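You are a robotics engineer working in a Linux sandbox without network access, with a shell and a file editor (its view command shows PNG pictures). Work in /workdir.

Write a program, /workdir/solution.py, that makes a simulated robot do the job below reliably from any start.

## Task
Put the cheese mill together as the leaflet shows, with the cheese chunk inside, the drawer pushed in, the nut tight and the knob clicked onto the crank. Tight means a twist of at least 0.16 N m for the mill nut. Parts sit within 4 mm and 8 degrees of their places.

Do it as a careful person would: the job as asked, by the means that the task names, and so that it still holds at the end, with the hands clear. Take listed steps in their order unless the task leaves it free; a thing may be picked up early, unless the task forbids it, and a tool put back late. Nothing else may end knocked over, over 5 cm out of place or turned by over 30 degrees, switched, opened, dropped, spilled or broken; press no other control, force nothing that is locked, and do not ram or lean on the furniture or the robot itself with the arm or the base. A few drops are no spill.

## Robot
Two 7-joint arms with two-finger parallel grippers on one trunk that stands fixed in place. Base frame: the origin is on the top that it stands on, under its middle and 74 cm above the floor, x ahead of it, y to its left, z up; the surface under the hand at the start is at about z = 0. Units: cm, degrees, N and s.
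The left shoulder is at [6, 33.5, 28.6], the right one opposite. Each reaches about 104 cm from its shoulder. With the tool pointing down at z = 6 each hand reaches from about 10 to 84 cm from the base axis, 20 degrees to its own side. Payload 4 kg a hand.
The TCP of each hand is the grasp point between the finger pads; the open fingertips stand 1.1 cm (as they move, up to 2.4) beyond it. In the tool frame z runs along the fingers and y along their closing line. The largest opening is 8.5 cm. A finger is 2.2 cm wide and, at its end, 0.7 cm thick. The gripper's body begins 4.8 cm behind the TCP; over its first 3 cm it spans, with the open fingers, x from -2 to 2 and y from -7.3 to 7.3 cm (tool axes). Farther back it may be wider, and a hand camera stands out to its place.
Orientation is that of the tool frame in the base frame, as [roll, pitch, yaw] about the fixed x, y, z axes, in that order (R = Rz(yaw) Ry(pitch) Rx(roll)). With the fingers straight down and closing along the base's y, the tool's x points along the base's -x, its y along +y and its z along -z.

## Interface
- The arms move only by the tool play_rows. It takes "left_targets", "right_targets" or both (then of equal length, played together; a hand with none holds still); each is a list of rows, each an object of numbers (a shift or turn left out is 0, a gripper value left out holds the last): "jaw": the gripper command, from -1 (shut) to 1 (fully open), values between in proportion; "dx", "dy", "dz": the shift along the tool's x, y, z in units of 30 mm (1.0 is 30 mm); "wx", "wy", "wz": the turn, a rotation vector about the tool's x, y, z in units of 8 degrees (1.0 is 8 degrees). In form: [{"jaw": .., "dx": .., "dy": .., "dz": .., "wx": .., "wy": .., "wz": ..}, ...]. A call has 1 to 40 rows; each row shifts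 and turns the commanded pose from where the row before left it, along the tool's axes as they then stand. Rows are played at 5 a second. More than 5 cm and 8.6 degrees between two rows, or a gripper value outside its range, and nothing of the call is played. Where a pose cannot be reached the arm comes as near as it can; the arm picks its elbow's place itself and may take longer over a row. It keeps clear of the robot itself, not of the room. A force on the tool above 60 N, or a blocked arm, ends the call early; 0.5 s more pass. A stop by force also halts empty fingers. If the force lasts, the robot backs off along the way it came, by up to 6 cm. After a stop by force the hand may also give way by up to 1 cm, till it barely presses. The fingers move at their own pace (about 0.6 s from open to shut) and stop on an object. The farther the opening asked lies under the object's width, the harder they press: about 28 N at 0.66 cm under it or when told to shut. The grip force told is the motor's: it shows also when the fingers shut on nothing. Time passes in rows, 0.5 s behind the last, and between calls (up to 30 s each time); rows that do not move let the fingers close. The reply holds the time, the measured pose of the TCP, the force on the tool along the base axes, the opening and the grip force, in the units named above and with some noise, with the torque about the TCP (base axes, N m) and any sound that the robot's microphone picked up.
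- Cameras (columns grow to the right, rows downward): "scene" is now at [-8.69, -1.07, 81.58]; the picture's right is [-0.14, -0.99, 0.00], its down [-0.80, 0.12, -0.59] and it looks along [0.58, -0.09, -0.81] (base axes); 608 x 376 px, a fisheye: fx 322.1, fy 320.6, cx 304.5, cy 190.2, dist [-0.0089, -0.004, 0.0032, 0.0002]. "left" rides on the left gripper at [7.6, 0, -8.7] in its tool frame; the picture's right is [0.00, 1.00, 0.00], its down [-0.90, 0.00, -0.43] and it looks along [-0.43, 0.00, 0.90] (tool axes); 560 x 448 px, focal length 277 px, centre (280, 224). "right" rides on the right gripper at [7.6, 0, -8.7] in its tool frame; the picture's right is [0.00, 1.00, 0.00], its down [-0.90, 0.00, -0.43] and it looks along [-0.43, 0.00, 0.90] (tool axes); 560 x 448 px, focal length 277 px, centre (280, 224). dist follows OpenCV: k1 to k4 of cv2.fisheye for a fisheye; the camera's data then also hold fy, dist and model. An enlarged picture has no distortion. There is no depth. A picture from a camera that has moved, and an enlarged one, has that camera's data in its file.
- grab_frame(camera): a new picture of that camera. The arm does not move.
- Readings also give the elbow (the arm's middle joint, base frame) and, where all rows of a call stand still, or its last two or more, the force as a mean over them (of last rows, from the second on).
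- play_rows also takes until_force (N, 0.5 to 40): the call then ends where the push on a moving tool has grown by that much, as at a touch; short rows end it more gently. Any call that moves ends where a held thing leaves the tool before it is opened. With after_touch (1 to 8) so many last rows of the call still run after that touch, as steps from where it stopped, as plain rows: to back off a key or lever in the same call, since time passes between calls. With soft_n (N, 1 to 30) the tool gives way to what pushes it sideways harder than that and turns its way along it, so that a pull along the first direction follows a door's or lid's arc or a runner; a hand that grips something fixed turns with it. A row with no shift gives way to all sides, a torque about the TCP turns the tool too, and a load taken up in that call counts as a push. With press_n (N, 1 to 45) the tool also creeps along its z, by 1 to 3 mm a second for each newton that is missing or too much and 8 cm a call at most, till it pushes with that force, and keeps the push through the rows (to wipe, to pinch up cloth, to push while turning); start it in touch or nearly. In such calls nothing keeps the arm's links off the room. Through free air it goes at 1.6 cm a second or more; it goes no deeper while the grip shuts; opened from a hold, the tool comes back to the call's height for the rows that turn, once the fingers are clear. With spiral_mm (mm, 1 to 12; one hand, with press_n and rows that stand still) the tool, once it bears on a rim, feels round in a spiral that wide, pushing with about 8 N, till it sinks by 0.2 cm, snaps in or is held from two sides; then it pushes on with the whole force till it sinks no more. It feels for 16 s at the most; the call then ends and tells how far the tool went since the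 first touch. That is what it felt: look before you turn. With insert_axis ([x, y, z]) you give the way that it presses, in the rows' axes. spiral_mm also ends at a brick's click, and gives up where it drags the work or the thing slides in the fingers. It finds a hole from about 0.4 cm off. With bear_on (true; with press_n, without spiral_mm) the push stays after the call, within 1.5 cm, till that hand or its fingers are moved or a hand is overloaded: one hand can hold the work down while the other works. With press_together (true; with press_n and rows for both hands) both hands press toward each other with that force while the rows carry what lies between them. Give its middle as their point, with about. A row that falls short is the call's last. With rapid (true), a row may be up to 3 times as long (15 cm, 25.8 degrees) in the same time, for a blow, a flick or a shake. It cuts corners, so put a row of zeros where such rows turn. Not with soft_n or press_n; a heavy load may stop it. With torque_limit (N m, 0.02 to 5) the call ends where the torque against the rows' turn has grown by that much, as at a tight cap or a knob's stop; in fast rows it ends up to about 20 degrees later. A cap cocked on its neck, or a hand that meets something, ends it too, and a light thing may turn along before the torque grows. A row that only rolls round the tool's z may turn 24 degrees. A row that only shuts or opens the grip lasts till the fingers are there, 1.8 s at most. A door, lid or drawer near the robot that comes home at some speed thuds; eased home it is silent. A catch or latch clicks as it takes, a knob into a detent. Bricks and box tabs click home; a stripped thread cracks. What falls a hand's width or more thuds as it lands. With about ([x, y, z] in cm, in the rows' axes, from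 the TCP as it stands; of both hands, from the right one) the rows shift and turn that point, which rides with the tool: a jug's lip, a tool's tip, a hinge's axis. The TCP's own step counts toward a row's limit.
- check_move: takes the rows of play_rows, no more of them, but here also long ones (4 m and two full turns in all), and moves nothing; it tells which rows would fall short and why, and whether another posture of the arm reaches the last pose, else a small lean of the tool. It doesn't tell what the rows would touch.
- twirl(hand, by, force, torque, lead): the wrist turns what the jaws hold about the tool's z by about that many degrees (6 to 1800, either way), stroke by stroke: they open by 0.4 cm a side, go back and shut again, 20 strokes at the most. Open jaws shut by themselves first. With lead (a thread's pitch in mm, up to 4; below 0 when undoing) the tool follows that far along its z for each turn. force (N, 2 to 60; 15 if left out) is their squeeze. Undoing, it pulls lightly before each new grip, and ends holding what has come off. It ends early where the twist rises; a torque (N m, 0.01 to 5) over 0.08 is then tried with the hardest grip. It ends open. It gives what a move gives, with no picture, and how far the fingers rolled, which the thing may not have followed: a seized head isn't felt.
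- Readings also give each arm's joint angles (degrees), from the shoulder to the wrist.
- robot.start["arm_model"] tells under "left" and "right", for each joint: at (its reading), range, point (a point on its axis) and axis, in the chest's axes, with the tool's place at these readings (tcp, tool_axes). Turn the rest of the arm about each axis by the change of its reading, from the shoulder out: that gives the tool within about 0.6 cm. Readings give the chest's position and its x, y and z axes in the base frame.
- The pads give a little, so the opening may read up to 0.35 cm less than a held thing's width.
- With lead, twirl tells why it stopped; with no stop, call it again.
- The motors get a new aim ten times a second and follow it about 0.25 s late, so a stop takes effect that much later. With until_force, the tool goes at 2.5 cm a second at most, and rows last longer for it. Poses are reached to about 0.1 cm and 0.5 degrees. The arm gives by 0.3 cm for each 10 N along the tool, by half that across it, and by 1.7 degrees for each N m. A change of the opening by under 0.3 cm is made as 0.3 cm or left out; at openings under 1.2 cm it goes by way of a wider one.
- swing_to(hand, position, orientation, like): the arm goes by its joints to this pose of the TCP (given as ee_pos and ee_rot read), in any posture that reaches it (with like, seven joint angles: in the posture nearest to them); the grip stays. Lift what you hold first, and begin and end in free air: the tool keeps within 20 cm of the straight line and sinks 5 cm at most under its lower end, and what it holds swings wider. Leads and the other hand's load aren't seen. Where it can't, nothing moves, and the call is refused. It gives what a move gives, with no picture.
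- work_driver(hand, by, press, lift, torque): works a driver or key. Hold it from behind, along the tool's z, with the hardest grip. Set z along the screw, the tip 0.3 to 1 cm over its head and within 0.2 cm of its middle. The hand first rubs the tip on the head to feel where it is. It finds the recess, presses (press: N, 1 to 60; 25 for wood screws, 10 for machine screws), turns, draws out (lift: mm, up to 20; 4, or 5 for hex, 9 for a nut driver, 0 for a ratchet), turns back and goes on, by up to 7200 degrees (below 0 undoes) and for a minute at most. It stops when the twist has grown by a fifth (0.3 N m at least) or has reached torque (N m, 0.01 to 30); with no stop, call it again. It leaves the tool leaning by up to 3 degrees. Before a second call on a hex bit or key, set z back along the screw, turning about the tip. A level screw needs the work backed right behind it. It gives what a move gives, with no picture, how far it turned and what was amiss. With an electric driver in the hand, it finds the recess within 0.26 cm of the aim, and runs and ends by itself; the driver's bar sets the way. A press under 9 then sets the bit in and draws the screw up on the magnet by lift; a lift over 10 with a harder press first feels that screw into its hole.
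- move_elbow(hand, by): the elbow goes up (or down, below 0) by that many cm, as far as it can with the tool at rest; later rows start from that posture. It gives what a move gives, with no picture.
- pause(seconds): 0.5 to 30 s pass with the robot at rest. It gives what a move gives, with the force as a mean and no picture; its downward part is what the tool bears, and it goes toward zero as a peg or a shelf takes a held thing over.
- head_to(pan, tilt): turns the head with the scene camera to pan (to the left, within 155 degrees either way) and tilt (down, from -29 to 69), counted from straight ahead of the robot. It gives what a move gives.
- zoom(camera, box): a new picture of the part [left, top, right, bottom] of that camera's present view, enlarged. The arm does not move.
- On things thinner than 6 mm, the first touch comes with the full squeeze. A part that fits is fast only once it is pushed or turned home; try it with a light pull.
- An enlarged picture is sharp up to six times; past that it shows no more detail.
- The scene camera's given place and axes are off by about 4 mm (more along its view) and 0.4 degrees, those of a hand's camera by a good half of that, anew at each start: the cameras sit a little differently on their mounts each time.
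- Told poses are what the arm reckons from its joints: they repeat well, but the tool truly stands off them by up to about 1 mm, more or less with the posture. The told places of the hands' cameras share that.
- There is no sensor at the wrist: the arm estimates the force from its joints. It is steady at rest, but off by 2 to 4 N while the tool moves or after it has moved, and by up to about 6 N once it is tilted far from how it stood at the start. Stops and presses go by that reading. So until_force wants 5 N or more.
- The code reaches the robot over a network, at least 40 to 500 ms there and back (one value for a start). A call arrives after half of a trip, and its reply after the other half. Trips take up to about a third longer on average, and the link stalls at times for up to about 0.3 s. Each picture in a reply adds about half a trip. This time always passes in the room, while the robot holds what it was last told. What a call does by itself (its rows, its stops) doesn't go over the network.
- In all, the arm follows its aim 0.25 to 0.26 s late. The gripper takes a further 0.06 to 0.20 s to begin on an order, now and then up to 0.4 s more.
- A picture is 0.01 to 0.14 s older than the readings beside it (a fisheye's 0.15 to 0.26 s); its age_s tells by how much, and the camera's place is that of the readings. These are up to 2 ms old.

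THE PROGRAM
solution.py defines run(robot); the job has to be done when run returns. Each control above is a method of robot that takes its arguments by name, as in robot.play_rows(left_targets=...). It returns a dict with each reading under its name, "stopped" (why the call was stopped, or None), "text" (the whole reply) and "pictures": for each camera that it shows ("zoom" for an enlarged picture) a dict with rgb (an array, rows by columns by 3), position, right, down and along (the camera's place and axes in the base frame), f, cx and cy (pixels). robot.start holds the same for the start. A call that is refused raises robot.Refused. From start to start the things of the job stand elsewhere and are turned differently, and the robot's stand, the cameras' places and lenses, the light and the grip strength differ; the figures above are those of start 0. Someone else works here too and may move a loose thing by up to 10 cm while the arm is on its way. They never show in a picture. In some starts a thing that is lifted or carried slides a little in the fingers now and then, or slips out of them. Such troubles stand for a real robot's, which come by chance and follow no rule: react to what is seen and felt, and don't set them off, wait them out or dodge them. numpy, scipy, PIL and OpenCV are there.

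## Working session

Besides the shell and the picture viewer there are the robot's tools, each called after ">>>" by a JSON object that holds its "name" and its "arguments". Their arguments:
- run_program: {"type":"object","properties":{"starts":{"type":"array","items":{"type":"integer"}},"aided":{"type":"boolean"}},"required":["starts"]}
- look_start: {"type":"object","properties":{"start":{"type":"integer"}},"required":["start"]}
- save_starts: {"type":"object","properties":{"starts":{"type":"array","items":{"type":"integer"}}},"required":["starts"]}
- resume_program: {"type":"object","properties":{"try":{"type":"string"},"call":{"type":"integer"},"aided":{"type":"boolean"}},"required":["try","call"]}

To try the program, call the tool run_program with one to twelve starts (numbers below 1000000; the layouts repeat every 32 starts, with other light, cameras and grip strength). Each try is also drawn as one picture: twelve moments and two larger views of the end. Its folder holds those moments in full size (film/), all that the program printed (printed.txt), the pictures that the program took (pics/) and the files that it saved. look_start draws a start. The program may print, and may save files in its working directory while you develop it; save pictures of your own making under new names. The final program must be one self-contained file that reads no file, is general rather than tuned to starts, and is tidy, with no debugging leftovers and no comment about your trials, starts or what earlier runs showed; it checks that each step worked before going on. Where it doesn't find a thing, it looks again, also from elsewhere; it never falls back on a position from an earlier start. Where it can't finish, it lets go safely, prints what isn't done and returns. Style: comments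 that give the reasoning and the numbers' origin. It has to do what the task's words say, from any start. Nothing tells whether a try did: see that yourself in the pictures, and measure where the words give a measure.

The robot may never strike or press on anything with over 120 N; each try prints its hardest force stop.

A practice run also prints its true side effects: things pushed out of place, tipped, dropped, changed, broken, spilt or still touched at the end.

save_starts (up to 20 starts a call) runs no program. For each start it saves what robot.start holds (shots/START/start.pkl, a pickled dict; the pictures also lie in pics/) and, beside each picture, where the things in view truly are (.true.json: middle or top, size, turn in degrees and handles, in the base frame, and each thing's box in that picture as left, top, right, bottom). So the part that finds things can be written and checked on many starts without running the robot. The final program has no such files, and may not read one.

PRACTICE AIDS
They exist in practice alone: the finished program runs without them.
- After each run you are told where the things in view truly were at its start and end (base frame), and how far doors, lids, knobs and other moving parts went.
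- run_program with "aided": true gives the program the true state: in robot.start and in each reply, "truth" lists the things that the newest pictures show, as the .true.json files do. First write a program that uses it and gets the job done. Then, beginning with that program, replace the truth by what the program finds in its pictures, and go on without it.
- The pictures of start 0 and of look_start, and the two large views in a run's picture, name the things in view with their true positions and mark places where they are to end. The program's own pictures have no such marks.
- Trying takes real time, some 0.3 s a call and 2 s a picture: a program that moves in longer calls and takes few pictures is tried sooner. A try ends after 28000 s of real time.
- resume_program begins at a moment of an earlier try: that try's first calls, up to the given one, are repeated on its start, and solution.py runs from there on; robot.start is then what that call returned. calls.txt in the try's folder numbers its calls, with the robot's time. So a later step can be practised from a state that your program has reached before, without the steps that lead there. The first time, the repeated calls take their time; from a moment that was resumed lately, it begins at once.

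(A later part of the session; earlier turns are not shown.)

```bash
cd /workdir && cat w/src/h_survey.py w/src/g_hand.py
```

```text
# ------------------------------------------------------------------- keeping track of things

# Parts of the head's fisheye picture (608 x 376) that, enlarged, cover the table before it.
HEAD_BOXES = ([70, 60, 370, 360], [240, 60, 540, 360], [190, 30, 420, 260])
SURE = 0.5      # a fit counts when this share of its outline lies on edges: twice as much as by chance


def is_sure(name, fit):
    """Of the glass barrel's outline, a quarter is too faint to show."""
    return fit.support > SURE * (0.75 if name == 'barrel' else 1)


def bears_out(name, fit, T):
    """A fit that only finds a part where it is believed to be needs less."""
    return is_sure(name, fit) or (fit.support > 0.7 * SURE and gap_between(fit.pose, T)[0] < 0.3)


def turns_of(name, T, roughly):
    """The turns worth trying when a part is fitted again; from afar its two ends may be mixed up."""
    period = period_of(name, T)
    if period == 60 and roughly:
        return range(-24, 25, 8)
    return (0,) if not period else (0, -8, 8, 180, 172, 188) if roughly else (0, -8, 8)


def fit_lying(view, name, T, reach, others, roughly=False):
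    """Fit a part that lies within `reach` of T. On its side, a round part rocks by some degrees,
    and the knob may have tipped from its head onto its neck."""
    starts, loose = [T], {}
    if 45 < lean(T) < 160:
        starts += [settled(name, T, R) for R in RESTS[name] if roughly and 10 < abs(lean(R) - lean(T)) < 30]
        loose = dict(height=0.08, tip=4)
    best = likeliest(locate([view], SHAPES[name], U, reach, turns_of(name, U, roughly), others, **loose)
                     for U in starts)
    best.pose = spun_like(name, best.pose, T)
    return best


def homes(name, seat):
    """The poses of a part in its seat. Until the nut holds it, the crank may tip over the edge of the lid's boss."""
    sags = (0, 7, 14, 21) if name == 'crank' else (0,)
    return [seat @ pose((2.4, 0, 0), pitch=sag) @ pose((-2.4, 0, 0)) for sag in sags]


def is_home(name, T, seat):
    """Whether a part that is seen at T is in its seat: the task's 4 mm and 8 degrees, and the error
    of a fit. No seat lines the cheese up, so there the error counts against it."""
    gaps = [gap_between(spun_like(name, T, home), home) for home in homes(name, seat)]
    return any(length < 0.5 and angle < (7 if name == 'cheese' else 10) for length, angle in gaps)


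def is_apart(point, parts):
    """Whether a point is too far from all these (name, pose) to be one of them."""
    return all(np.linalg.norm((point - middle_of(name, T))[:2]) > 2.5 for name, T in parts)


def claim(candidates, taken):
    """Give each name its best candidate, the surest first, so that no spot is given twice."""
    chosen = {}
    for _, name, T in candidates:
        if name not in chosen and is_apart(middle_of(name, T), {**taken, **chosen}.items()):
            chosen[name] = T
    return chosen


class Workplace:
    """The two hands and the head, with what they know of the table."""

    def __init__(self, robot):
        self.robot, self.scene = robot, Scene()
        chest = np.eye(4)
        chest[:3] = np.c_[np.transpose(robot.start['chest axes']), robot.start['chest position']]
        self.hands = [Hand(robot, side, chest) for side in ('left', 'right')]
        for hand in self.hands:
            self.scene.poses[f'{hand.side} foot'] = pose((*hand.arm.points[0, :2], 0))
        self.planner = Planner(self.scene, self.hands)

    def travel(self, hand, q):
        """Bring a hand to a posture, with the other one folded away."""
        self.park(self.planner.other(hand))
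        if not self.follow_route(hand, q):
            hand.refused.append(hand.arm.pose_at(q))
            raise Barred(f'there is no free way for the {hand.side} arm')

    def park(self, hand):
        """Fold an arm away; as long as no free way is found, it goes back the way it came."""
        while not self.follow_route(hand, PARKED):
            if not hand.trail:
                raise Barred(f'there is no free way back for the {hand.side} arm')
            hand.swing(hand.trail.pop())
        hand.trail.clear()

    def follow_route(self, hand, q):
        """Swing to a posture; if the robot bars the shortest route, try some less like it."""
        if np.abs(hand.q - q).max() < 3:
            return True
        for skipped in (0, 2, 9):
            routes = self.planner.routes(hand, hand.q, q, hand.balls(), beside=self.planner.other(hand).q)
            route = next(itertools.islice(routes, skipped, None), None)
            if route is None:
                break
            with contextlib.suppress(Barred):
                for posture in route:
                    start = hand.q
                    hand.swing(posture)
                    hand.trail.append(start)
                return True
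        return False

    def head_views(self, pan, tilt):
        for hand in self.hands:
            self.park(hand)
        self.robot.head_to(pan=pan, tilt=tilt)
        return [self.head_zoom(box) for box in HEAD_BOXES]

    def head_zoom(self, box):
        arms = [link for hand in self.hands for link in hand.arm.links(hand.q)]
        fixtures = [(self.scene.shapes[n], self.scene.poses[n]) for n in ('post', 'left foot', 'right foot')]
        return View(self.robot.zoom(camera='scene', box=box)['pictures']['zoom'], blockers=arms + fixtures)

    def find_furniture(self, views):
        """Find the table, the mill, the leaflet and the wall behind it."""
        scene = self.scene
        scene.table = Table(views)
        finders = [Finder(view, scene.table) for view in views]
        for name in ('mill', 'leaflet'):
            shape = scene.shapes[name]
            found = [f for finder in finders for f in finder.find(name, shape, [(pose(), 360)], 3)]
            if name == 'leaflet':
                # It is put up to be read from the mill's side.
                found = [f for f in found if apply(inv(f[1]), scene.poses['mill'][:3, 3])[0] > 0]
            if not found:
                raise Trouble(f'the {name} is not in view')
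            T = max(found, key=lambda f: f[0])[1]
            view = max(views, key=lambda v: v.inside(v.project(apply(T, shape.points))).mean() + v.f / 1e4)
            # The mill looks much the same from its four sides.
            turns, reach = ((0, 90, 180, 270), 1) if name == 'mill' else ((0,), 4)
            fits = [locate([view], shape, T @ pose(yaw=turn), reach, (0, -3, 3)) for turn in turns]
            scene.poses[name] = max(fits, key=lambda f: f.support).pose
        scene.shapes['wall'], scene.poses['wall'] = scene.table.wall_behind(scene.poses['leaflet'])

    def candidates(self, views, names, least):
        """(score, name, pose) for what looks at `least` so much like the named parts, the best first."""
        scene, found = self.scene, []
        finders = [Finder(view, scene.table, scene.things(but=('head', 'wall', *names))) for view in views]
        for name, finder in itertools.product(names, finders):
            # The parts are laid out upright, but for the knob, which lies on its side; only a fall changes that.
            rests = (rests_like(name, scene.poses[name])[:1] if name in scene.poses else
                     RESTS[name] if name in scene.handled else [RESTS[name][name == 'knob']])
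            found += [(score, name, T) for score, T in
                      finder.find(name, SHAPES[name], [(R, period_of(name, R)) for R in rests]) if score > least]
        return sorted(found, key=lambda c: -c[0])

    def spot(self, views, names):
        """Note where the named parts are, as far as the views show them."""
        if names:
            taken = {name: self.scene.poses[name] for name in self.scene.loose() if name not in names}
            self.scene.poses.update(claim(self.candidates(views, names, 0.35), taken))

    def watch(self, hand):
        """Check the loose parts that the hand's camera shows well; any of them may have been moved."""
        view, doubtful = hand.look(), self.missing()
        for name in self.scene.loose():
            shape, T = SHAPES[name], self.scene.poses[name]
            others = self.scene.things(but=(name, 'head'))
            shown = len(seen_edges(view, shape, T, others)) / len(shape.edges(T, view.eye))
            if shown > 0.6 and np.linalg.norm(T[:3, 3] - view.eye) < 45:
                fit = fit_lying(view, name, T, 2, others, roughly=True)
                if bears_out(name, fit, T):
                    self.scene.poses[name] = fit.pose
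                else:
                    doubtful.append(name)
        self.spot([view], doubtful)

    def face(self, point, distance, tilts, headings=range(0, 360, 30), unlike=()):
        """Bring the camera of whichever hand gets there best to face a point, from 22 degrees or
        more off the views that it is to be `unlike`; gives that hand or None."""
        paths, costs = [], []
        for (rank, tilt), heading in itertools.product(enumerate(tilts), headings):
            T = tool((0, 0, 0), heading, tilt)
            if all((T @ CAMERA)[:3, 2] @ unit(point - view.eye) < np.cos(np.radians(22)) for view in unlike):
                paths.append(moved(T, point - apply(T @ CAMERA, (0, 0, distance)))[None])
                costs.append(rank / 2)
        for _ in range(3):
            choice = paths and self.planner.reach(paths, WIDEST, self.hands, costs)
            if not choice:
                break
            hand, _, posture = choice
            hand.jaw(WIDEST)
            with contextlib.suppress(Barred):
                self.travel(hand, posture)
                return hand
        return None

    def sights(self, point, radius, hand=None):
        """Up to three close pictures of a point, each from a new side; with a hand, the first from where that is."""
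        views = []
        for _ in range(3):
            hand = (hand or self.face(point, 27, (0, 20, 35, 50), unlike=views)
                    or self.face(point, 40, (20, 45, 65, 80), unlike=views))
            if hand is None:
                return
            views.append(hand.look(point, radius))
            yield views[-1]
            hand = None

    def identify(self, name, point):
        """Look closely at a point from two sides, to tell whether the part is there and how it lies."""
        scene = self.scene
        views = list(itertools.islice(self.sights(point, SHAPES[name].radius + 3), 2))
        fit = views and fit_fallen(views, name, point, scene.table, scene.things(but=['head']))
        if fit and is_sure(name, fit):
            scene.poses[name] = fit.pose
        return name in scene.poses

    def outlooks(self, near):
        """Views of the table: of the place where a part was last, then from the head, then from
        the hands over all those stretches that the arms' feet or tall things may hide."""
        scene = self.scene
        hand = self.face(near * [1, 1, 0], 40, (25, 45, 65))
        if hand:
            yield [hand.look()]
        yield self.head_views(0, 58)
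        grid = itertools.product(*(np.linspace(18 - h, h - 18, int(np.ceil(h / 17))) for h in scene.table.half))
        for spot in sorted(apply(scene.table.pose, [(x, y, 0) for x, y in grid]), key=lambda p: np.linalg.norm(p - near)):
            hand = self.face(spot, 40, (25, 45, 65))
            if hand:
                yield [hand.look()]

    def search_for(self, name, last=None):
        """Find a part that has fallen, has been moved or has not been seen yet; False if it is nowhere."""
        scene, tried = self.scene, []
        near = scene.poses.pop(name, scene.poses['mill'] if last is None else last)[:3, 3]
        # What slips over the mill may hang on the spindle.
        if name in scene.handled and np.linalg.norm((near - scene.seat(name)[:3, 3])[:2]) < 6:
            T = self.see_at_mill(name)
            if T is not None:
                scene.poses[name] = T
                return True
        for views in self.outlooks(near):
            self.spot(views, [other for other in self.missing() if other != name])
            # A part that leans on something fits none of its rests well, so weak leads are followed, too.
            for _, _, T in self.candidates(views, [name], 0.2)[:4]:
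                point = middle_of(name, T)
                if is_apart(point, tried + [(other, scene.poses[other]) for other in scene.loose()]):
                    tried.append((name, T))
                    if self.identify(name, point):
                        return True
        return False

    def measure_leaflet(self):
        """Parts may lie close under the leaflet, so a hand's camera measures it more finely."""
        scene, T = self.scene, self.scene.poses['leaflet']
        hand = self.face(apply(T, (-4, 0, 8)), 42, (60, 45, 75), bearing(-T[:, 0]) + np.arange(-45, 46, 15))
        if hand:
            fit = locate([hand.look()], LEAFLET, T, 3, (0, -3, 3), scene.things(but=('leaflet', 'head')), level=3)
            if fit.support > SURE:
                scene.poses['leaflet'], scene.margins['leaflet'] = fit.pose, 1

    def missing(self):
        return [name for name in ORDER if name not in self.scene.poses]

    def survey(self):
        # The hands start low over the table; no thing on it is over 27 cm high.
        for hand in self.hands:
            hand.go(raised(hand.pose, max(40 - hand.pose[2, 3], 0)))
        views = self.head_views(0, 58)
        self.find_furniture(views)
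        self.spot(views, ORDER)
        for hand in self.hands:
            self.calibrate(hand)
        self.measure_leaflet()

    def calibrate(self, hand):
        """Measure the mill, and the error of the hand's camera, from three sides."""
        above = self.scene.poses['mill'][:3, 3] + [0, 0, SPINDLE_TOP + 7]
        paths = [np.array([tool(above, heading + roll) for roll in (-90, -45, 0, 45, 90, 45, 0)])
                 for heading in range(0, 360, 30)]
        choice = self.planner.reach(paths, WIDEST, [hand])
        if choice is None:
            raise Trouble(f'the {hand.side} hand cannot look at the mill')
        _, path, q = choice
        hand.jaw(WIDEST)
        self.travel(hand, q)
        hand.mount, tools, fits = np.eye(4), [], []
        for T in path[:5:2]:
            hand.go(T)
            mill, others = self.scene.poses['mill'], self.scene.things(but=('mill', 'head'))
            view = hand.look(apply(mill, (1, 0, 5)), 11)
            fit = locate([view], MILL, mill, 1.5, (0, -2, 2), others, height=0.3, tip=0.5)
            if fit.support < SURE:
                raise Trouble('the mill is not where the head saw it')
            tools.append(hand.pose)
            fits.append(fit)
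        hand.mount, self.scene.poses['mill'] = mount_error(tools, fits)

    def inspect(self, hand, name, reach, roughly=False):
        """Fit a part in an enlarged picture, within `reach` of where it is believed to be."""
        T = self.scene.poses[name]
        view = hand.look(middle_of(name, T), SHAPES[name].radius + reach + 0.3)
        return fit_lying(view, name, T, reach, self.scene.things(but=(name, 'head')), roughly)

    def see_at_mill(self, name, hand=None):
        """Look for a part in and round its seat, from more sides as long as there is doubt; gives
        its pose or None. One picture does not tell a part's height, so it is only enough
        when it is taken by the hand that has just felt the part into its seat."""
        shape, seat, views, fit = SHAPES[name], self.scene.seat(name), [], None
        others = self.scene.things(but=(name, 'head'))
        # An empty seat has edges much like those of its part, so sight alone has to be surer.
        sure = SURE if hand else SURE + 0.2
        for view in self.sights(middle_of(name, seat), shape.radius + (1.2 if hand else 3), hand):
            views.append(view)
            starts = homes(name, seat)
            if len(views) > 1:
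                turns = range(0, PERIOD.get(name, 1), 10)
                starts += [U for rise in (0, 0.8, 1.6) for U in search(view, shape, raised(seat, rise), 2, turns, others)]
            fits = [refine(views, shape, U, looseness(U, level=0.3, height=0.3, tip=3), 0.3, others) for U in starts]
            fit = likeliest(fits)
            if fit.support > sure and (is_home(name, fit.pose, seat) if hand else len(views) > 1):
                break
        return fit.pose if fit and fit.support > sure else None


# ------------------------------------------------------------------------- working one hand

CAMERA = pose((7.6, 0, -8.7), pitch=-25.5) @ pose(yaw=90)   # right, down, along in the tool frame
TOUCH = 7           # N; the force reading is off by up to 4 N while the arm moves


class Hand:
    """One arm's controls, with its latest readings."""

    def __init__(self, robot, side, chest):
        self.robot, self.side = robot, side
        self.arm = Arm(robot.start['arm_model'][side], chest)
        self.mount = np.eye(4)      # the error of the camera's told place, in the tool frame
        self.refused = []           # poses to which the robot found no way
        self.trail = []             # the postures by which it has come since it was folded away
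        self.holds, self.grip, self.in_hand = None, None, None
        self.sound = ''             # the last thing that the microphone picked up
        self.read(robot.start)
        self.aim = self.pose

    def read(self, reply):
        roll, pitch, yaw = reply[f'{self.side}_ee_rot']
        self.pose = pose(reply[f'{self.side}_ee_pos'], yaw, pitch, roll)
        self.q = np.array(reply[f'{self.side}_joint angles'], float)
        self.force = np.array(reply[f'{self.side}_contact_force'], float)
        self.opening = reply[f'{self.side}_opening']
        return reply

    def call(self, control, **arguments):
        reply = self.read(getattr(self.robot, control)(**arguments))
        self.sound = next((line for line in reply['text'].splitlines() if line.startswith('heard')), self.sound)
        if self.holds and (self.opening < self.grip.width - 0.8 or 'left the tool' in (reply['stopped'] or '')):
            name, self.holds = self.holds, None
            raise Lost(f'the {name} slipped out of the fingers')
        return reply

    def play(self, rows, **options):
        """Play any number of rows; gives the last reply."""
        for k in range(0, len(rows), 40):
            reply = self.call('play_rows', **{f'{self.side}_targets': rows[k:k + 40]}, **options)
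            if reply['stopped']:
                break
        return reply

    def press_down(self, rows, force, **options):
        self.play(rows, press_n=force, insert_axis=(-self.pose[2, :3]).tolist(), **options)

    def rows_to(self, target, step):
        """Rows of `step` cm and at most 5 degrees that lead straight to a pose."""
        start = self.pose.copy()
        # The wrist sticks within 0.4 degrees of its aim; correcting that would only shake it.
        if gap_between(start, self.aim)[1] < 1:
            start[:3, :3] = self.aim[:3, :3]
        self.aim = target
        length, angle = gap_between(start, target)
        count = int(np.ceil(max(length / step, angle / 5, 1)))
        turn = twist_between(start, target)[3:] / count
        shift = (target[:3, 3] - start[:3, 3]) / count
        rows = []
        for k in range(count):
            axes = twisted(start, np.r_[0, 0, 0, k * turn])[:3, :3]
            values = np.r_[shift @ axes / 3, np.degrees(turn) / 8]
            rows.append(dict(zip(('dx', 'dy', 'dz', 'wx', 'wy', 'wz'), map(float, values))))
        return rows

    def line(self, target, step=2.0, **options):
        return self.play(self.rows_to(target, step), **options)

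    def go(self, target, step=2.0):
        """Go to a pose through free air."""
        # After a press, the first centimetres of a move only take the load off the arm.
        for _ in range(2):
            reply = self.line(target, step)
            length = gap_between(self.pose, target)[0]
            if reply['stopped'] or length < 0.4:
                break
        if reply['stopped'] or length > 1:
            raise Trouble(f'the {self.side} arm stopped {length:.1f} cm short: {reply["stopped"]}')

    def settle(self, target, point=(0, 0, 0), within=0.04):
        """Bring a point that rides with the tool onto the vertical through its target. The
        joints stick and slip by about 1 mm, so only part of each miss is made up."""
        for _ in range(6):
            miss = apply(target, point) - apply(self.pose, point)
            if np.linalg.norm(miss * [1, 1, 0.4]) < within:
                break
            self.line(moved(target, self.pose[:3, 3] + 0.7 * miss - target[:3, 3]))

    def jaw(self, opening):
        self.play([{'jaw': float(np.clip(2 * opening / WIDEST - 1, -1, 1))}])

    def swing(self, end):
        """Go by the joints to a posture. The robot wants the tool to stay within 20 cm of the
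        straight line and to sink by 5 cm at most, so a longer arc is made in halves."""
        start = self.q
        way = self.arm.forward(np.linspace(start, end, 15))[0][:, :3, 3]
        bulge = np.linalg.norm(way - np.linspace(way[0], way[-1], 15), axis=1).max()
        if bulge > 14 or way[:, 2].min() < min(way[0, 2], way[-1, 2]) - 3:
            self.swing((start + end) / 2)
            self.swing(end)
            return
        T = self.arm.pose_at(end)
        angles = Rotation.from_matrix(T[:3, :3]).as_euler('xyz', degrees=True)
        try:
            reply = self.call('swing_to', hand=self.side, position=T[:3, 3].tolist(),
                              orientation=angles.tolist(), like=end.tolist())
        except self.robot.Refused as refusal:
            raise Barred(f'the {self.side} arm refused a swing: {refusal}') from None
        self.aim = T
        if reply['stopped']:
            self.refused.append(T)
            raise Trouble(f'the {self.side} arm did not end its swing: {reply["stopped"]}')
        if np.abs(self.q - end).max() > 12:
            raise Barred(f'the {self.side} arm took another posture')

    def was_refused(self, T):
        return any(length < 6 and angle < 40 for length, angle in (gap_between(T, U) for U in self.refused))

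    def balls(self):
        balls = hand_balls(self.opening)
        return np.vstack([balls, load_balls(self.holds, self.in_hand)]) if self.holds else balls

    def look(self, point=None, radius=None):
        """A picture from the hand's camera: all of it, or enlarged around a point."""
        if point is None:
            picture = self.robot.grab_frame(camera=self.side)['pictures'][self.side]
        else:
            x, y, depth = apply(inv(self.pose @ CAMERA), point)
            box = window(np.array([280, 224]) + 277 * np.array([x, y]) / depth, 277 * radius / depth, (560, 448))
            picture = self.robot.zoom(camera=self.side, box=box)['pictures']['zoom']
        return View(picture, self.pose @ self.mount @ inv(self.pose), [(finger_shape(self.opening), self.pose)])


def window(centre, radius, size):
    """A zoom box of the picture's proportions that holds a circle; pictures are sharp up to 6 times."""
    size = np.array(size)
    half = size / size.min() * np.clip(radius, size.min() / 12, size.min() / 2)
    centre = np.clip(centre, half, size - half)
    return [int(round(v)) for v in (*(centre - half), *(centre + half))]


def mount_error(tools, fits):
    """The error of a hand camera's told place, and the mill's pose, from fits of the mill in
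    pictures taken at several rolls of the hand: the error turns with the hand, the mill does not."""
    upright = pose((*fits[0].pose[:2, 3], 0), bearing(fits[0].pose[:, 0]))
    # The task gives the camera's error as about 2 mm and 0.2 degrees; the mill stands on z = 0.
    sigma = np.r_[[0.2] * 3, np.radians([0.2] * 3), 10, 10, 0.03, np.radians([0.15, 0.15, 20])]
    roots = [np.linalg.cholesky(fit.info + 1e-6 * np.eye(6)).T for fit in fits]

    def unpack(x):
        return twisted(CAMERA, x[:6]) @ inv(CAMERA), twisted(upright, x[6:])

    def misses(x):
        mount, mill = unpack(x)
        return np.concatenate([x / sigma] + [root @ twist_between(fit.pose, T @ inv(mount) @ inv(T) @ mill)
                                             for T, fit, root in zip(tools, fits, roots)])

    return unpack(least_squares(misses, np.zeros(12), x_scale=sigma).x)
```

```bash
cd /workdir && cat w/src/c_view.py; cat w/src/f_plan.py
```

```text
# ------------------------------------------------------------------------ pictures and fits

class View:
    """A picture without distortion, with its camera's pose."""

    def __init__(self, picture, correction=np.eye(4), blockers=()):
        self.rgb = np.asarray(picture['rgb'])[..., :3]
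        axes = np.array([picture[k] for k in ('right', 'down', 'along')], float)
        self.axes = axes @ correction[:3, :3].T
        self.eye = apply(correction, picture['position'])
        self.f, self.centre = picture['f'], np.array([picture['cx'], picture['cy']]) - 0.5
        self.size = np.array(self.rgb.shape[1::-1])
        self.blockers = list(blockers)
        self._slopes = {}

    def project(self, points):
        q = (np.asarray(points, float) - self.eye) @ self.axes.T
        return self.centre + self.f * q[..., :2] / np.maximum(q[..., 2:], 0.1)

    def rays(self, pixels):
        uv = (np.asarray(pixels, float) - self.centre) / self.f
        return np.concatenate([uv, np.ones_like(uv[..., :1])], -1) @ self.axes

    def on_level(self, pixels, z):
        d = self.rays(pixels)
        return self.eye + d * (z - self.eye[2]) / np.minimum(d[..., 2:], -1e-3)

    def scale(self, point):
        """Pixels per cm at a point."""
        return self.f / max((point - self.eye) @ self.axes[2], 1.0)

    def inside(self, pixels, border=3):
        return ((pixels > border) & (pixels < self.size - 1 - border)).all(-1)

    def slopes(self, blur):
        """Gradient pictures along u and v, in grey levels of step height.

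        The channels are brightness and two colour differences. The latter count double,
        because shadows and plank joints, which are not the parts' edges, lack them."""
        blur = 2 ** (round(2 * np.log2(max(blur, 1))) / 2)
        if blur not in self._slopes:
            mix = np.array([[0.33, 0.33, 0.33], [1, -1, 0], [0.4, 0.4, -0.8]], np.float32)
            smooth = cv2.GaussianBlur(self.rgb.astype(np.float32) @ mix.T, (0, 0), blur)
            self._slopes[blur] = [g * np.float32(2.5 * blur) for g in np.gradient(smooth, axis=(1, 0))]
        return self._slopes[blur]

    def edge_strength(self, pixels, normals, blur):
        """How much more the colour changes across than along the expected edges (rows x samples)."""
        u, v = (np.ascontiguousarray(pixels[..., k], np.float32) for k in (0, 1))
        gu, gv = (cv2.remap(g, u, v, cv2.INTER_CUBIC) for g in self.slopes(blur))
        nu, nv = normals[..., :1], normals[..., 1:]
        return np.linalg.norm(gu * nu + gv * nv, axis=-1) - np.linalg.norm(gv * nu - gu * nv, axis=-1)

    def normals(self, points, tangents):
        t = self.project(points + 0.01 * tangents) - self.project(points)
        return unit(t)[..., ::-1] * [-1, 1], np.linalg.norm(t, axis=-1) * 100

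    def silhouette(self, shape, T, corner=(0, 0), size=None):
        """Mask of the pixels that the shape covers, in a window of the picture."""
        mask = np.zeros(tuple(self.size[::-1] if size is None else size[::-1]), np.uint8)
        for solid in shape.solids:
            points = apply(T, solid.corners)
            points = points[(points - self.eye) @ self.axes[2] > 1]
            if len(points) > 2:
                uv = np.round(16 * (self.project(points) - corner)).astype(np.int32)
                cv2.fillConvexPoly(mask, cv2.convexHull(uv), 1, shift=4)
        return mask


@dataclass
class Fit:
    pose: np.ndarray
    support: float      # share of the outline that has a picture's edge on it
    seen: float         # share of the outline that nothing hides
    length: float       # of the outline that is seen, in pixels
    info: np.ndarray    # inverse covariance of the pose's twist, from the picture alone


def likeliest(fits):
    """An outline speaks for its pose as far as it lies on edges more often than by chance (a quarter)."""
    return max(fits, key=lambda f: (f.support - 0.25) * f.length, default=None)


def seen_edges(view, shape, T, others):
    i = shape.edges(T, view.eye, view.blockers + list(others))
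    return i[view.inside(view.project(apply(T, shape.points[i])))]


def search(view, shape, T, reach, turns=(0,), others=(), keep=3, frame=None):
    """The shifts (within `reach`) and turns of T that put most of its outline on edges. They lie
    in the x-y plane of `frame`, which is level through the shape's middle if left out."""
    middle = apply(T, shape.middle)
    frame = pose(middle) if frame is None else frame
    scale = view.scale(middle)
    step = max(reach / 8, 1.2 / scale)
    grid = np.arange(-np.ceil(reach / step), np.ceil(reach / step) + 1) * step
    shifts = np.array([(x, y, 0) for x in grid for y in grid]) @ frame[:3, :3].T
    found = []
    for turn in turns:
        U = frame @ pose(yaw=turn) @ inv(frame) @ T
        i = seen_edges(view, shape, U, others)
        if len(i) < 10:
            continue
        i = i[::1 + len(i) // 250]
        points = apply(U, shape.points[i])
        normals, stretch = view.normals(points, shape.tangents[i] @ U[:3, :3].T)
        strength = view.edge_strength(view.project(points + shifts[:, None]), normals, 0.6 * step * scale)
        weight = stretch * shape.lengths[i]
        score = (strength / (np.abs(strength) + 8)) @ weight / weight.sum()
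        table = score.reshape(len(grid), -1).astype(np.float32)
        peaks = np.flatnonzero(table >= cv2.dilate(table, np.ones((3, 3))))
        found += [(score[k], moved(U, shifts[k])) for k in peaks[np.argsort(-score[peaks])[:keep]]]
    return [U for _, U in sorted(found, key=lambda f: -f[0])[:keep]] or [T]


def looseness(T, level=1.0, height=0.05, tip=0.1, turn=10.0, axes=np.eye(3)):
    """Prior for a fit: how far (one sigma) T may shift and turn about the given axes."""
    R = np.kron(np.eye(2), axes.T @ T[:3, :3])
    sigma = np.r_[np.broadcast_to(level, 2), height, np.radians(np.r_[np.broadcast_to(tip, 2), turn])]
    return R.T @ np.diag(sigma ** -2.0) @ R


def refine(views, shape, T, prior, reach, others=(), anchor=None):
    """Slide the shape's edges onto the pictures' edges, looking `reach` cm to each side at first."""
    anchor = T if anchor is None else anchor
    info, support, seen = np.zeros((6, 6)), 0.0, 0.0
    for narrowing in (1, 0.6, 0.35, 0.2, 0.1):
        rows, matched, shown, whole = [], 0.0, 1e-9, 1e-9
        for view in views:
            i = seen_edges(view, shape, T, others)
            if len(i) < 10:
                continue
            points = apply(T, shape.points[i])
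            scale = view.scale(points.mean(0))
            span = max(reach * narrowing * scale, 2.5)
            uv = view.project(points)
            normals, stretch = view.normals(points, shape.tangents[i] @ T[:3, :3].T)
            steps = np.linspace(-span, span, 21)
            strength = view.edge_strength(uv[:, None] + steps[:, None] * normals[:, None],
                                          normals[:, None], span / 4)
            peak = (strength[:, 1:-1] >= strength[:, :-2]) & (strength[:, 1:-1] >= strength[:, 2:])
            merit = np.sqrt(strength[:, 1:-1].clip(0)) * peak * np.exp(-(steps[1:-1] / span) ** 2)
            k = merit.argmax(1) + 1
            a, b, c = (strength[np.arange(len(k)), k + d] for d in (-1, 0, 1))
            offset = steps[k] + (span / 20 * (a - c) / np.minimum(a - 2 * b + c, -1e-6)).clip(-1, 1)
            # Grain makes edges of about 3 grey levels; real ones count in full from about 10.
            trust = np.clip((b - 2) / 8, 0, 1) * (merit.max(1) > 0)
            pixels = stretch * shape.lengths[i]
            rows.append((view, i, uv + offset[:, None] * normals, normals,
                         trust * np.minimum(pixels / 6, 1), max(span / 4, 0.7)))
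            near = np.abs(offset) < max(1.2, 0.03 * scale)
            matched += pixels @ (near * np.clip((b - 2) / 3, 0, 1) * (merit.max(1) > 0))
            shown += pixels.sum()
            whole += pixels.sum() * len(shape.edges(T, view.eye)) / len(i)
        support, seen = matched / shown, shown / whole
        for _ in range(3):
            info, pull = np.zeros((6, 6)), np.zeros(6)
            for view, i, target, normals, weight, tolerance in rows:
                points = apply(T, shape.points[i])
                uv = view.project(points)
                miss = ((target - uv) * normals).sum(1)
                depth = (points - view.eye) @ view.axes[2]
                slope = (view.f * normals @ view.axes[:2]
                         - ((uv - view.centre) * normals).sum(1)[:, None] * view.axes[2]) / depth[:, None]
                slope = slope @ T[:3, :3]
                J = np.c_[slope, np.cross(shape.points[i], slope)]
                # The errors of neighbouring samples go together, so ten count as one.
                w = weight / (tolerance ** 2 + miss ** 2) / 10
                info += J.T @ (J * w[:, None])
                pull += J.T @ (w * miss)
            T = twisted(T, np.linalg.solve(info + prior, pull + prior @ twist_between(T, anchor)))
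    return Fit(T, support, seen, shown, info)


def locate(views, shape, T, reach, turns=(0,), others=(), **loose):
    """The best fit of a shape that lies within `reach` of T."""
    starts = search(views[0], shape, T, reach, turns, others)
    fits = [refine(views, shape, U, looseness(U, **loose), min(reach / 2, 0.3), others) for U in starts]
    best = likeliest(fits)
    if best.support < 0.8:
        # Where two edges run close together, a fit can come to rest between them.
        starts = [moved(best.pose, (x, y, 0)) for x, y in ring(0.15, 6)]
        fits += [refine(views, shape, U, looseness(U, **loose), 0.15, others) for U in starts]
    return likeliest(fits)


# --------------------------------------------------------------------------------- planning

@dataclass
class Grip:
    """A way to take a part, in the part's own frame."""
    point: tuple        # the point that lies between the pads
    width: float
    lines: list         # directions of the closing lines that hold it
    floor: float        # the fingertips stay above this: its flange, or what stands round its seat
    tilts: tuple = ()   # least, best and greatest tilt of the hand at the seat
    leans: tuple = (0, 180)     # it is only for a part that leans by so much

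    @property
    def opening(self):
        """The opening with which the part is approached and let go: three times its place's error."""
        return min(self.width + 1.3, WIDEST)

    @property
    def on_wall(self):
        return self.width < 0.6


def across(*angles):
    return [pose(yaw=angle + turn)[:3, 0] for angle in angles for turn in (0, 180)]


ANY, ENDS = across(*range(0, 180, 15)), [(0, 0, 1), (0, 0, -1)]
UPRIGHT, FALLEN, OVERTURNED = (0, 20), (20, 180), (120, 180)
# A part's first grip takes it to its seat; the others get it out of a tight spot or set it up
# after a fall. At a tilt of 35 to 45 the camera looks straight down, where errors of height do no
# harm, and the spindle passes in front of the gripper. The nut is screwed along the tool.
GRIPS = {
    'drawer': [Grip((0.2, 0, 1.7), 5.8, across(90), 0, (-35, 35, 60)), Grip((2.9, 0, 2.3), 5.8, across(90), 0),
               Grip((-3.78, 0, 2.7), 0.3, across(0), 0.6, leans=UPRIGHT),
               *(Grip((0.3, y, 2.7), 0.3, across(90), 0.6, leans=UPRIGHT) for y in (-2.75, 2.75)),
               *(Grip((0, y, z), 7.9, across(0), 0, leans=FALLEN) for z in (2.6, 0.8) for y in (-2.2, 2.2))],
    'disc': [Grip((0, 0, 1.3), 1.6, ANY, 0.15, (35, 45, 60), UPRIGHT),
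             Grip((0, 0, 0.1), 7.4, ANY, 0, leans=OVERTURNED)],
    'cheese': [Grip((0, 0, 2.4), 4.1, across(90), 1.1, (-20, 35, 60)), Grip((0, 0, 2.4), 1.84, across(0), 0)],
    'barrel': [Grip((0, 0, 5.2), 7.4, ANY, 3, (20, 35, 60)), Grip((0, 0, 6.4), 7.4, ANY, 0),
               *(Grip((0, 0, z), 7.4, ANY, 0, leans=FALLEN) for z in (3.5, 0.6)),
               Grip((-2.7, 0, 3.5), 7, ENDS, 0, leans=FALLEN)],
    # Lying, the plate rolls as the fingers shut, until two flats of its hexagon face them.
    'plate': [Grip((0, 0, 5.5), 1.5, across(0, 60, 120), 4, (0, 35, 60), UPRIGHT),
              *(Grip((0, 0, z), width, ANY, 0, leans=FALLEN) for z, width in ((3.5, 1.6), (5, 1.6), (0.4, 6.3)))],
    'lid': [Grip((0, 0, 2.2), 4.78, ANY, 1.25, (0, 35, 45), UPRIGHT),
            Grip((0, 0, 0.9), 7.52, ANY, 0, leans=FALLEN)],
    # The crank's hub holds firmly only in line with the flats of its hexagon.
    'crank': [Grip((0, 0, 0.8), 2.85, across(60, 120), 0, (0, 0, 20), UPRIGHT),
              *(Grip((x, 0, 0.3), 1.3, across(90), -0.1) for x in (3, 5.4)),
              *(Grip((0, y, 0.5), 1.03, ENDS, 0) for y in (-1, 1))],
    'nut': [Grip((0, 0, 1.2), 2.66, ANY, 0, (0, 0, 0)), Grip((0, 0, 1.6), 2.66, ANY, 0, leans=FALLEN)],
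    'knob': [Grip((0, 0, 2.2), 2.5, ANY, 0, (0, 0, 0)), Grip((0, 0, 1.55), 3.1, ENDS, 0)],
}
TILTS = (0, 10, 20, 35, 45, 60, -10, -20, -35, -45)
BITE = 0.9          # the gripped point lies this far behind the fingertips
HOVER = 14          # swings begin and end this far above a part on the table
DRAWER_SLIDE = 2.6  # from a centimetre before the slot to where the fingers must let go ...
DRAWER_PUSH = 6.45  # ... which leaves this much to be pushed
# The cost of a degree of each joint with a part in the hand: joints 5 and 6 tip it.
CARRYING = np.array([1, 1, 1, 1, 3, 3, 1]) / 600
CEILING, OVERHANG = 90, np.repeat([4, 17], [5, 10])     # for the hand's and the arm's middle line
# What to keep from each thing: about twice the error of its place. The leaflet and the wall
# are at first only known from the head's camera.
MARGINS = {'mill': 0.15, 'leaflet': 3, 'wall': 2.5, 'post': 0.7, 'head': 3, 'left foot': 2, 'right foot': 2}
LEAST_MARGINS = {'wall': 1.5, 'left foot': 1.2, 'right foot': 1.2}      # a little over that error


class Scene:
    """Where the things are believed to be."""

    def __init__(self):
        self.shapes = {**SHAPES, 'mill': MILL, 'leaflet': LEAFLET, 'post': POST, 'head': HEAD,
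                       'left foot': ARM_FOOT, 'right foot': ARM_FOOT}
        self.poses = {'post': pose(), 'head': pose()}
        self.margins = dict(MARGINS)
        self.seated, self.handled, self.table = set(), set(), None

    def things(self, but=()):
        return [(self.shapes[name], T) for name, T in self.poses.items() if name not in but]

    def seat(self, name):
        """Where a part belongs. The knob goes with the crank, which can turn."""
        return (self.poses['crank'] @ inv(SEATS['crank']) if name == 'knob' else self.poses['mill']) @ SEATS[name]

    def loose(self):
        return [name for name in ORDER if name in self.poses and name not in self.seated]

    def clearance(self, balls, skip=(), target=None):
        """The room that each set of balls has beyond the margins, up to 4; below 0 it collides.
        The `target`, a shape with its pose, is what the fingers close round: it has no margin."""
        points, radii = balls[..., :3].reshape(-1, 3), balls[..., 3].ravel()
        # The fingertips may come down to the table; all that is thicker keeps 7 mm from it.
        room = np.where(points[:, 2] < radii + 0.7 * (radii > 1), -1.0, 4.0)
        things = [(self.shapes[name], T, 0.05 if name in self.seated else self.margins.get(name, 0.5))
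                  for name, T in self.poses.items() if name not in skip]
        for shape, T, margin in things + ([(*target, 0.05)] if target else []):
            reach = shape.radius + radii + margin + 4
            i = np.flatnonzero(((points - apply(T, shape.middle)) ** 2).sum(1) < reach ** 2)
            room[i] = np.minimum(room[i], shape.distance(T, points[i]) - radii[i] - margin)
        return room.reshape(balls.shape[:-1]).min(-1)


@dataclass
class Grasp:
    name: str
    grip: Grip
    line: np.ndarray
    tilt: float
    slant: float        # how far the way out goes back along the hand as it rises

    def pose(self, T):
        """The hand's pose on the part when that lies at T."""
        point, t = apply(T, self.grip.point), np.radians(self.tilt)
        # The lower corner of a tilted pad (2.2 wide) keeps 2.5 mm from the floor.
        floor = T[2, 3] + self.grip.floor if lean(T) < 20 else 0
        point[2] = max(point[2], floor + 0.25 + BITE * np.cos(t) + 1.1 * abs(np.sin(t)))
        G = tool(point, bearing(T[:3, :3] @ self.line) + 90, self.tilt)
        return G @ pose((0, 0, BITE - tip_at(self.grip.width)))

    def path(self, T):
        """The way down to it. At its corner the fingertips are 2.5 cm above the part."""
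        G = self.pose(T)
        rise = apply(T, SHAPES[self.name].corners)[:, 2].max() + 2.5 - apply(G, (0, 0, tip_at(WIDEST)))[2]
        return path_through(G, (0, 0, rise), (*(-self.slant * G[:2, 2]), HOVER))

    def checks(self, T):
        """The options for the clearance of that way. A grip on a wall puts a finger inside the part."""
        return dict(skip=[self.name], target=None if self.grip.on_wall else (SHAPES[self.name], T))


def path_through(T, *offsets):
    """Poses along straight stretches from T by way of the offsets, reversed so as to end at T."""
    corners = np.array([(0, 0, 0), *offsets], float)
    shifts = [a + (b - a) * k / 5 for a, b in zip(corners, corners[1:]) for k in range(5)] + [corners[-1]]
    return np.array([moved(T, shift) for shift in shifts[::-1]])


def peek_shift(name, T):
    """The level shift, away from the camera's side, that shows the seat beside the held part."""
    back = unit(np.cross(T[:3, 1], [0, 0, 1]))
    return back * ({'crank': 3.5, 'cheese': 4.5}.get(name) or SHAPES[name].corners[:, 0].max() + 1.6)


def entry_rise(name):
    """How far above its seat a part clears the spindle, even if it has slid down by a centimetre."""
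    return SPINDLE_TOP + 1.4 - SEATS[name][2, 3]


@dataclass
class Plan:
    hand: object
    grasp: Grasp
    posture: np.ndarray     # above the part
    stands: list            # the poses in which the part may be put on the table; None for its seat


class Planner:
    def __init__(self, scene, hands):
        self.scene, self.hands = scene, hands

    def other(self, hand):
        return next(h for h in self.hands if h is not hand)

    def effort(self, hand, postures):
        """A cost for the way to each posture, for which the other arm has to be folded away."""
        way = np.abs(postures - hand.q)
        return (way @ CARRYING if hand.holds else way.max(1) / 300) + np.abs(self.other(hand).q - PARKED).max() / 300

    def room(self, hand, q, balls=None, beside=PARKED, **options):
        """Clearance of the arm, and of the balls at its tool, in each posture: from the things,
        from its own upper arm and from the other arm, which stands in the posture `beside`."""
        T, spine = hand.arm.spine(q)
        other = self.other(hand).arm.spine(beside[None])[1][0]
        # The tubes have a radius of 4.6 and the hand of about 8; the rest is a margin.
        tubes = np.concatenate([spine, np.full((*spine.shape[:2], 1), 6)], 2)
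        front = tubes[:, 4:8] if balls is None else np.concatenate([tubes[:, 4:8], placed(balls, T)], 1)
        # The elbow has to pass a wall as near as the shoulder stands, so it asks for no room to spare.
        elbow = 4 * (self.scene.clearance(tubes[:, 8:13], **options) + 0.5)
        folded = np.linalg.norm(spine[:, :3, None] - spine[:, None, 10:], axis=3).min((1, 2))
        crossed = np.linalg.norm(spine[:, :, None] - other, axis=3).min((1, 2))
        # Only the space over the table is known to be free, up to where the folded arms stand.
        within = (CEILING - spine[..., 2]).min(1)
        if self.scene.table:
            within = np.minimum(within, (self.scene.table.margin(spine) + OVERHANG).min(1))
        return np.min([self.scene.clearance(front, **options), elbow, folded - 16, crossed - 16, within], 0)

    def stations(self, paths, opening, hands, **options):
        """For each hand, the postures from which rows can follow the paths without touching
        anything: their path numbers, costs and joint angles."""
        room, found = np.zeros(len(paths)), {hand: [] for hand in hands}
        # There may be thousands of paths; batches keep the arrays small.
        for batch in np.array_split(np.arange(len(paths)), 1 + len(paths) // 150):
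            room[batch] = self.scene.clearance(placed(hand_balls(opening), paths[batch]), **options).min(1)
            for hand in hands:
                allowed = np.array([i for i in batch if room[i] > 0 and not hand.was_refused(paths[i, 0])], int)
                index, start = hand.arm.postures(paths[allowed, 0])
                index, q = allowed[index], start
                good, cost, least = np.ones(len(q), bool), np.zeros(len(q)), room[index]
                for k in np.linspace(0, paths.shape[1] - 1, 4).round().astype(int):
                    q, miss = hand.arm.approach(q, paths[index, k], 5 if k else 1)
                    good &= (miss < 0.1) & (hand.arm.slack(q).min(1) > 5)
                    cost = np.maximum(cost, hand.arm.strain(q))
                    least = np.minimum(least, self.room(hand, q, **options))
                good &= least > 0
                found[hand].append((index[good], (cost + 0.4 * (2.5 - least).clip(0))[good], start[good]))
        return {hand: [np.concatenate(column) for column in zip(*batches)] for hand, batches in found.items()}

    def can_follow(self, hand, path, opening, **options):
        """Whether rows can follow a path from where the hand is."""
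        q = [hand.q[None]]
        for T in path:
            q.append(hand.arm.approach(q[-1], T[None], 4)[0])
        q = np.vstack(q[1:])
        return (gap_between(hand.arm.pose_at(q[-1]), path[-1])[0] < 0.1 and hand.arm.slack(q).min() > 2
                and self.room(hand, q, hand_balls(opening), **options).min() > -0.2)

    def routes(self, hand, start, end, balls, **options):
        """Lists of postures between which joint motion keeps 2 cm more than the margins (or what
        the ends keep): the direct way first, then ways by one posture in between."""
        need = min(2.0, self.room(hand, np.array([start, end]), balls, **options).min()) - 0.4

        def clear(a, b):
            q = np.linspace(a, b, 3 + int(np.abs(b - a).max() / 3))
            return self.room(hand, q, balls, **options).min() > need

        if clear(start, end):
            yield [end]
        middle, random = (start + end) / 2, np.random.default_rng(0)
        vias = middle + random.normal(size=(120, 7)) * random.uniform(8, 45, (120, 1))
        vias = np.vstack([vias, np.linspace(middle, PARKED, 5)[1:]])
        vias = vias[(hand.arm.slack(vias).min(1) > 5) & (self.room(hand, vias, balls, **options) > 2)]
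        for via in sorted(vias, key=lambda q: np.abs(q - middle).sum()):
            if not hand.was_refused(hand.arm.pose_at(via)) and clear(start, via) and clear(via, end):
                yield [via, end]

    def reach(self, paths, opening, hands, costs=None, **options):
        """The cheapest (hand, path, posture) that a hand can get to, or None."""
        choices = []
        for hand, (index, cost, q) in self.stations(np.array(paths), opening, hands, **options).items():
            cost = cost + self.effort(hand, q) + (0 if costs is None else np.array(costs)[index])
            choices += [(c, hand, paths[i], posture) for c, i, posture in zip(cost, index, q)]
        choices.sort(key=lambda c: c[0])
        return next(((hand, path, q) for _, hand, path, q in choices[:12]
                     if any(self.routes(hand, hand.q, q, hand.balls()))), None)

    def delivery(self, name, T, to_seat):
        """The hand's way to the pose T, in which it lets go of a part."""
        if not to_seat:
            return path_through(T, (0, 0, HOVER))
        if name == 'drawer':
            out = self.scene.poses['mill'][:3, 0] * DRAWER_SLIDE
            return path_through(T, out, out + [0, 0, HOVER])
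        up = np.array([0, 0, entry_rise(name)])
        return path_through(T, up, up + peek_shift(name, T) + [0, 0, 0.6])

    def picks(self, name, grip, T):
        """The grasps of one grip on a part that lies at T, and the hands' stations for them; or None."""
        grasps = [Grasp(name, grip, line, tilt, slant)
                  for line in grip.lines if abs(T[2, :3] @ line) < 0.15 and grip.leans[0] <= lean(T) <= grip.leans[1]
                  for tilt in TILTS if abs(tilt) <= 20 or not grip.on_wall
                  for slant in ((0, 10) if abs(tilt) >= 20 else (0,))]
        if not grasps:
            return None
        paths = np.array([grasp.path(T) for grasp in grasps])
        # The lifted part has to get out along the same way, no closer to anything than it lies.
        load = placed(load_balls(name, np.eye(4)), paths @ inv(paths[:, -1:]) @ T)
        room = self.scene.clearance(load + [0, 0, 0.5, 0], skip=[name])
        free = np.flatnonzero(room.min(1) > np.minimum(room[:, -1], 0) - 0.4)
        grasps = [grasps[i] for i in free]
        stations = grasps and self.stations(paths[free], grip.opening, self.hands, **grasps[0].checks(T))
        return (grasps, stations) if grasps and any(len(s[0]) for s in stations.values()) else None

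    def transfer(self, T, picks, goals, to_seat):
        """The cheapest plan that takes a part from T to one of the goals by one of the picks, or None."""
        grasps, starts = picks
        name, grip = grasps[0].name, grasps[0].grip
        # Over the table the hand may also be rolled, by up to 50 degrees.
        least, best, most, roll = (*grip.tilts, 0.15) if to_seat else (-60, 0, 75, 0.77)
        ends, pairs = {}, []
        for i in np.unique(np.concatenate([index for index, _, _ in starts.values()])):
            held = inv(T) @ grasps[i].pose(T)
            for E in (goal @ held for goal in goals):
                tilt = np.degrees(np.arctan2(E[2, 0], -E[2, 2]))
                if least - 3 < tilt < most + 3 and abs(E[2, 1]) < roll:
                    k = ends.setdefault(tuple(np.round(E[:3].ravel(), 2)), (len(ends), E))[0]
                    pairs.append((i, k, abs(tilt - best) / 40 + 0.3 * (grasps[i].tilt < 0) + grasps[i].slant / 50))
        if not pairs:
            return None
        table = np.full((len(grasps), len(ends)), np.inf)
        for i, k, cost in pairs:
            table[i, k] = cost
        paths = np.array([self.delivery(name, E, to_seat) for _, E in ends.values()])
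        hands, choices = [hand for hand in self.hands if len(starts[hand][0])], []
        for hand, (k, end_cost, end) in self.stations(paths, grip.opening, hands, skip=[name]).items():
            i, cost, start = starts[hand]
            total = (table[np.ix_(i, k)] + (cost + self.effort(hand, start))[:, None] + end_cost
                     + cdist(start * CARRYING, end * CARRYING, 'cityblock'))
            for a, b in zip(*np.unravel_index(np.argsort(total, None)[:4], total.shape)):
                if total[a, b] < np.inf:
                    choices.append((total[a, b], hand, grasps[i[a]], start[a], end[b]))
        for _, hand, grasp, start, end in sorted(choices, key=lambda c: c[0]):
            balls = np.vstack([hand_balls(grip.width), load_balls(name, inv(grasp.pose(T)) @ T)])
            if (any(self.routes(hand, hand.q, start, hand_balls(grip.opening)))
                    and any(self.routes(hand, start, end, balls, skip=[name]))):
                return Plan(hand, grasp, start, None if to_seat else goals)
        return None
```

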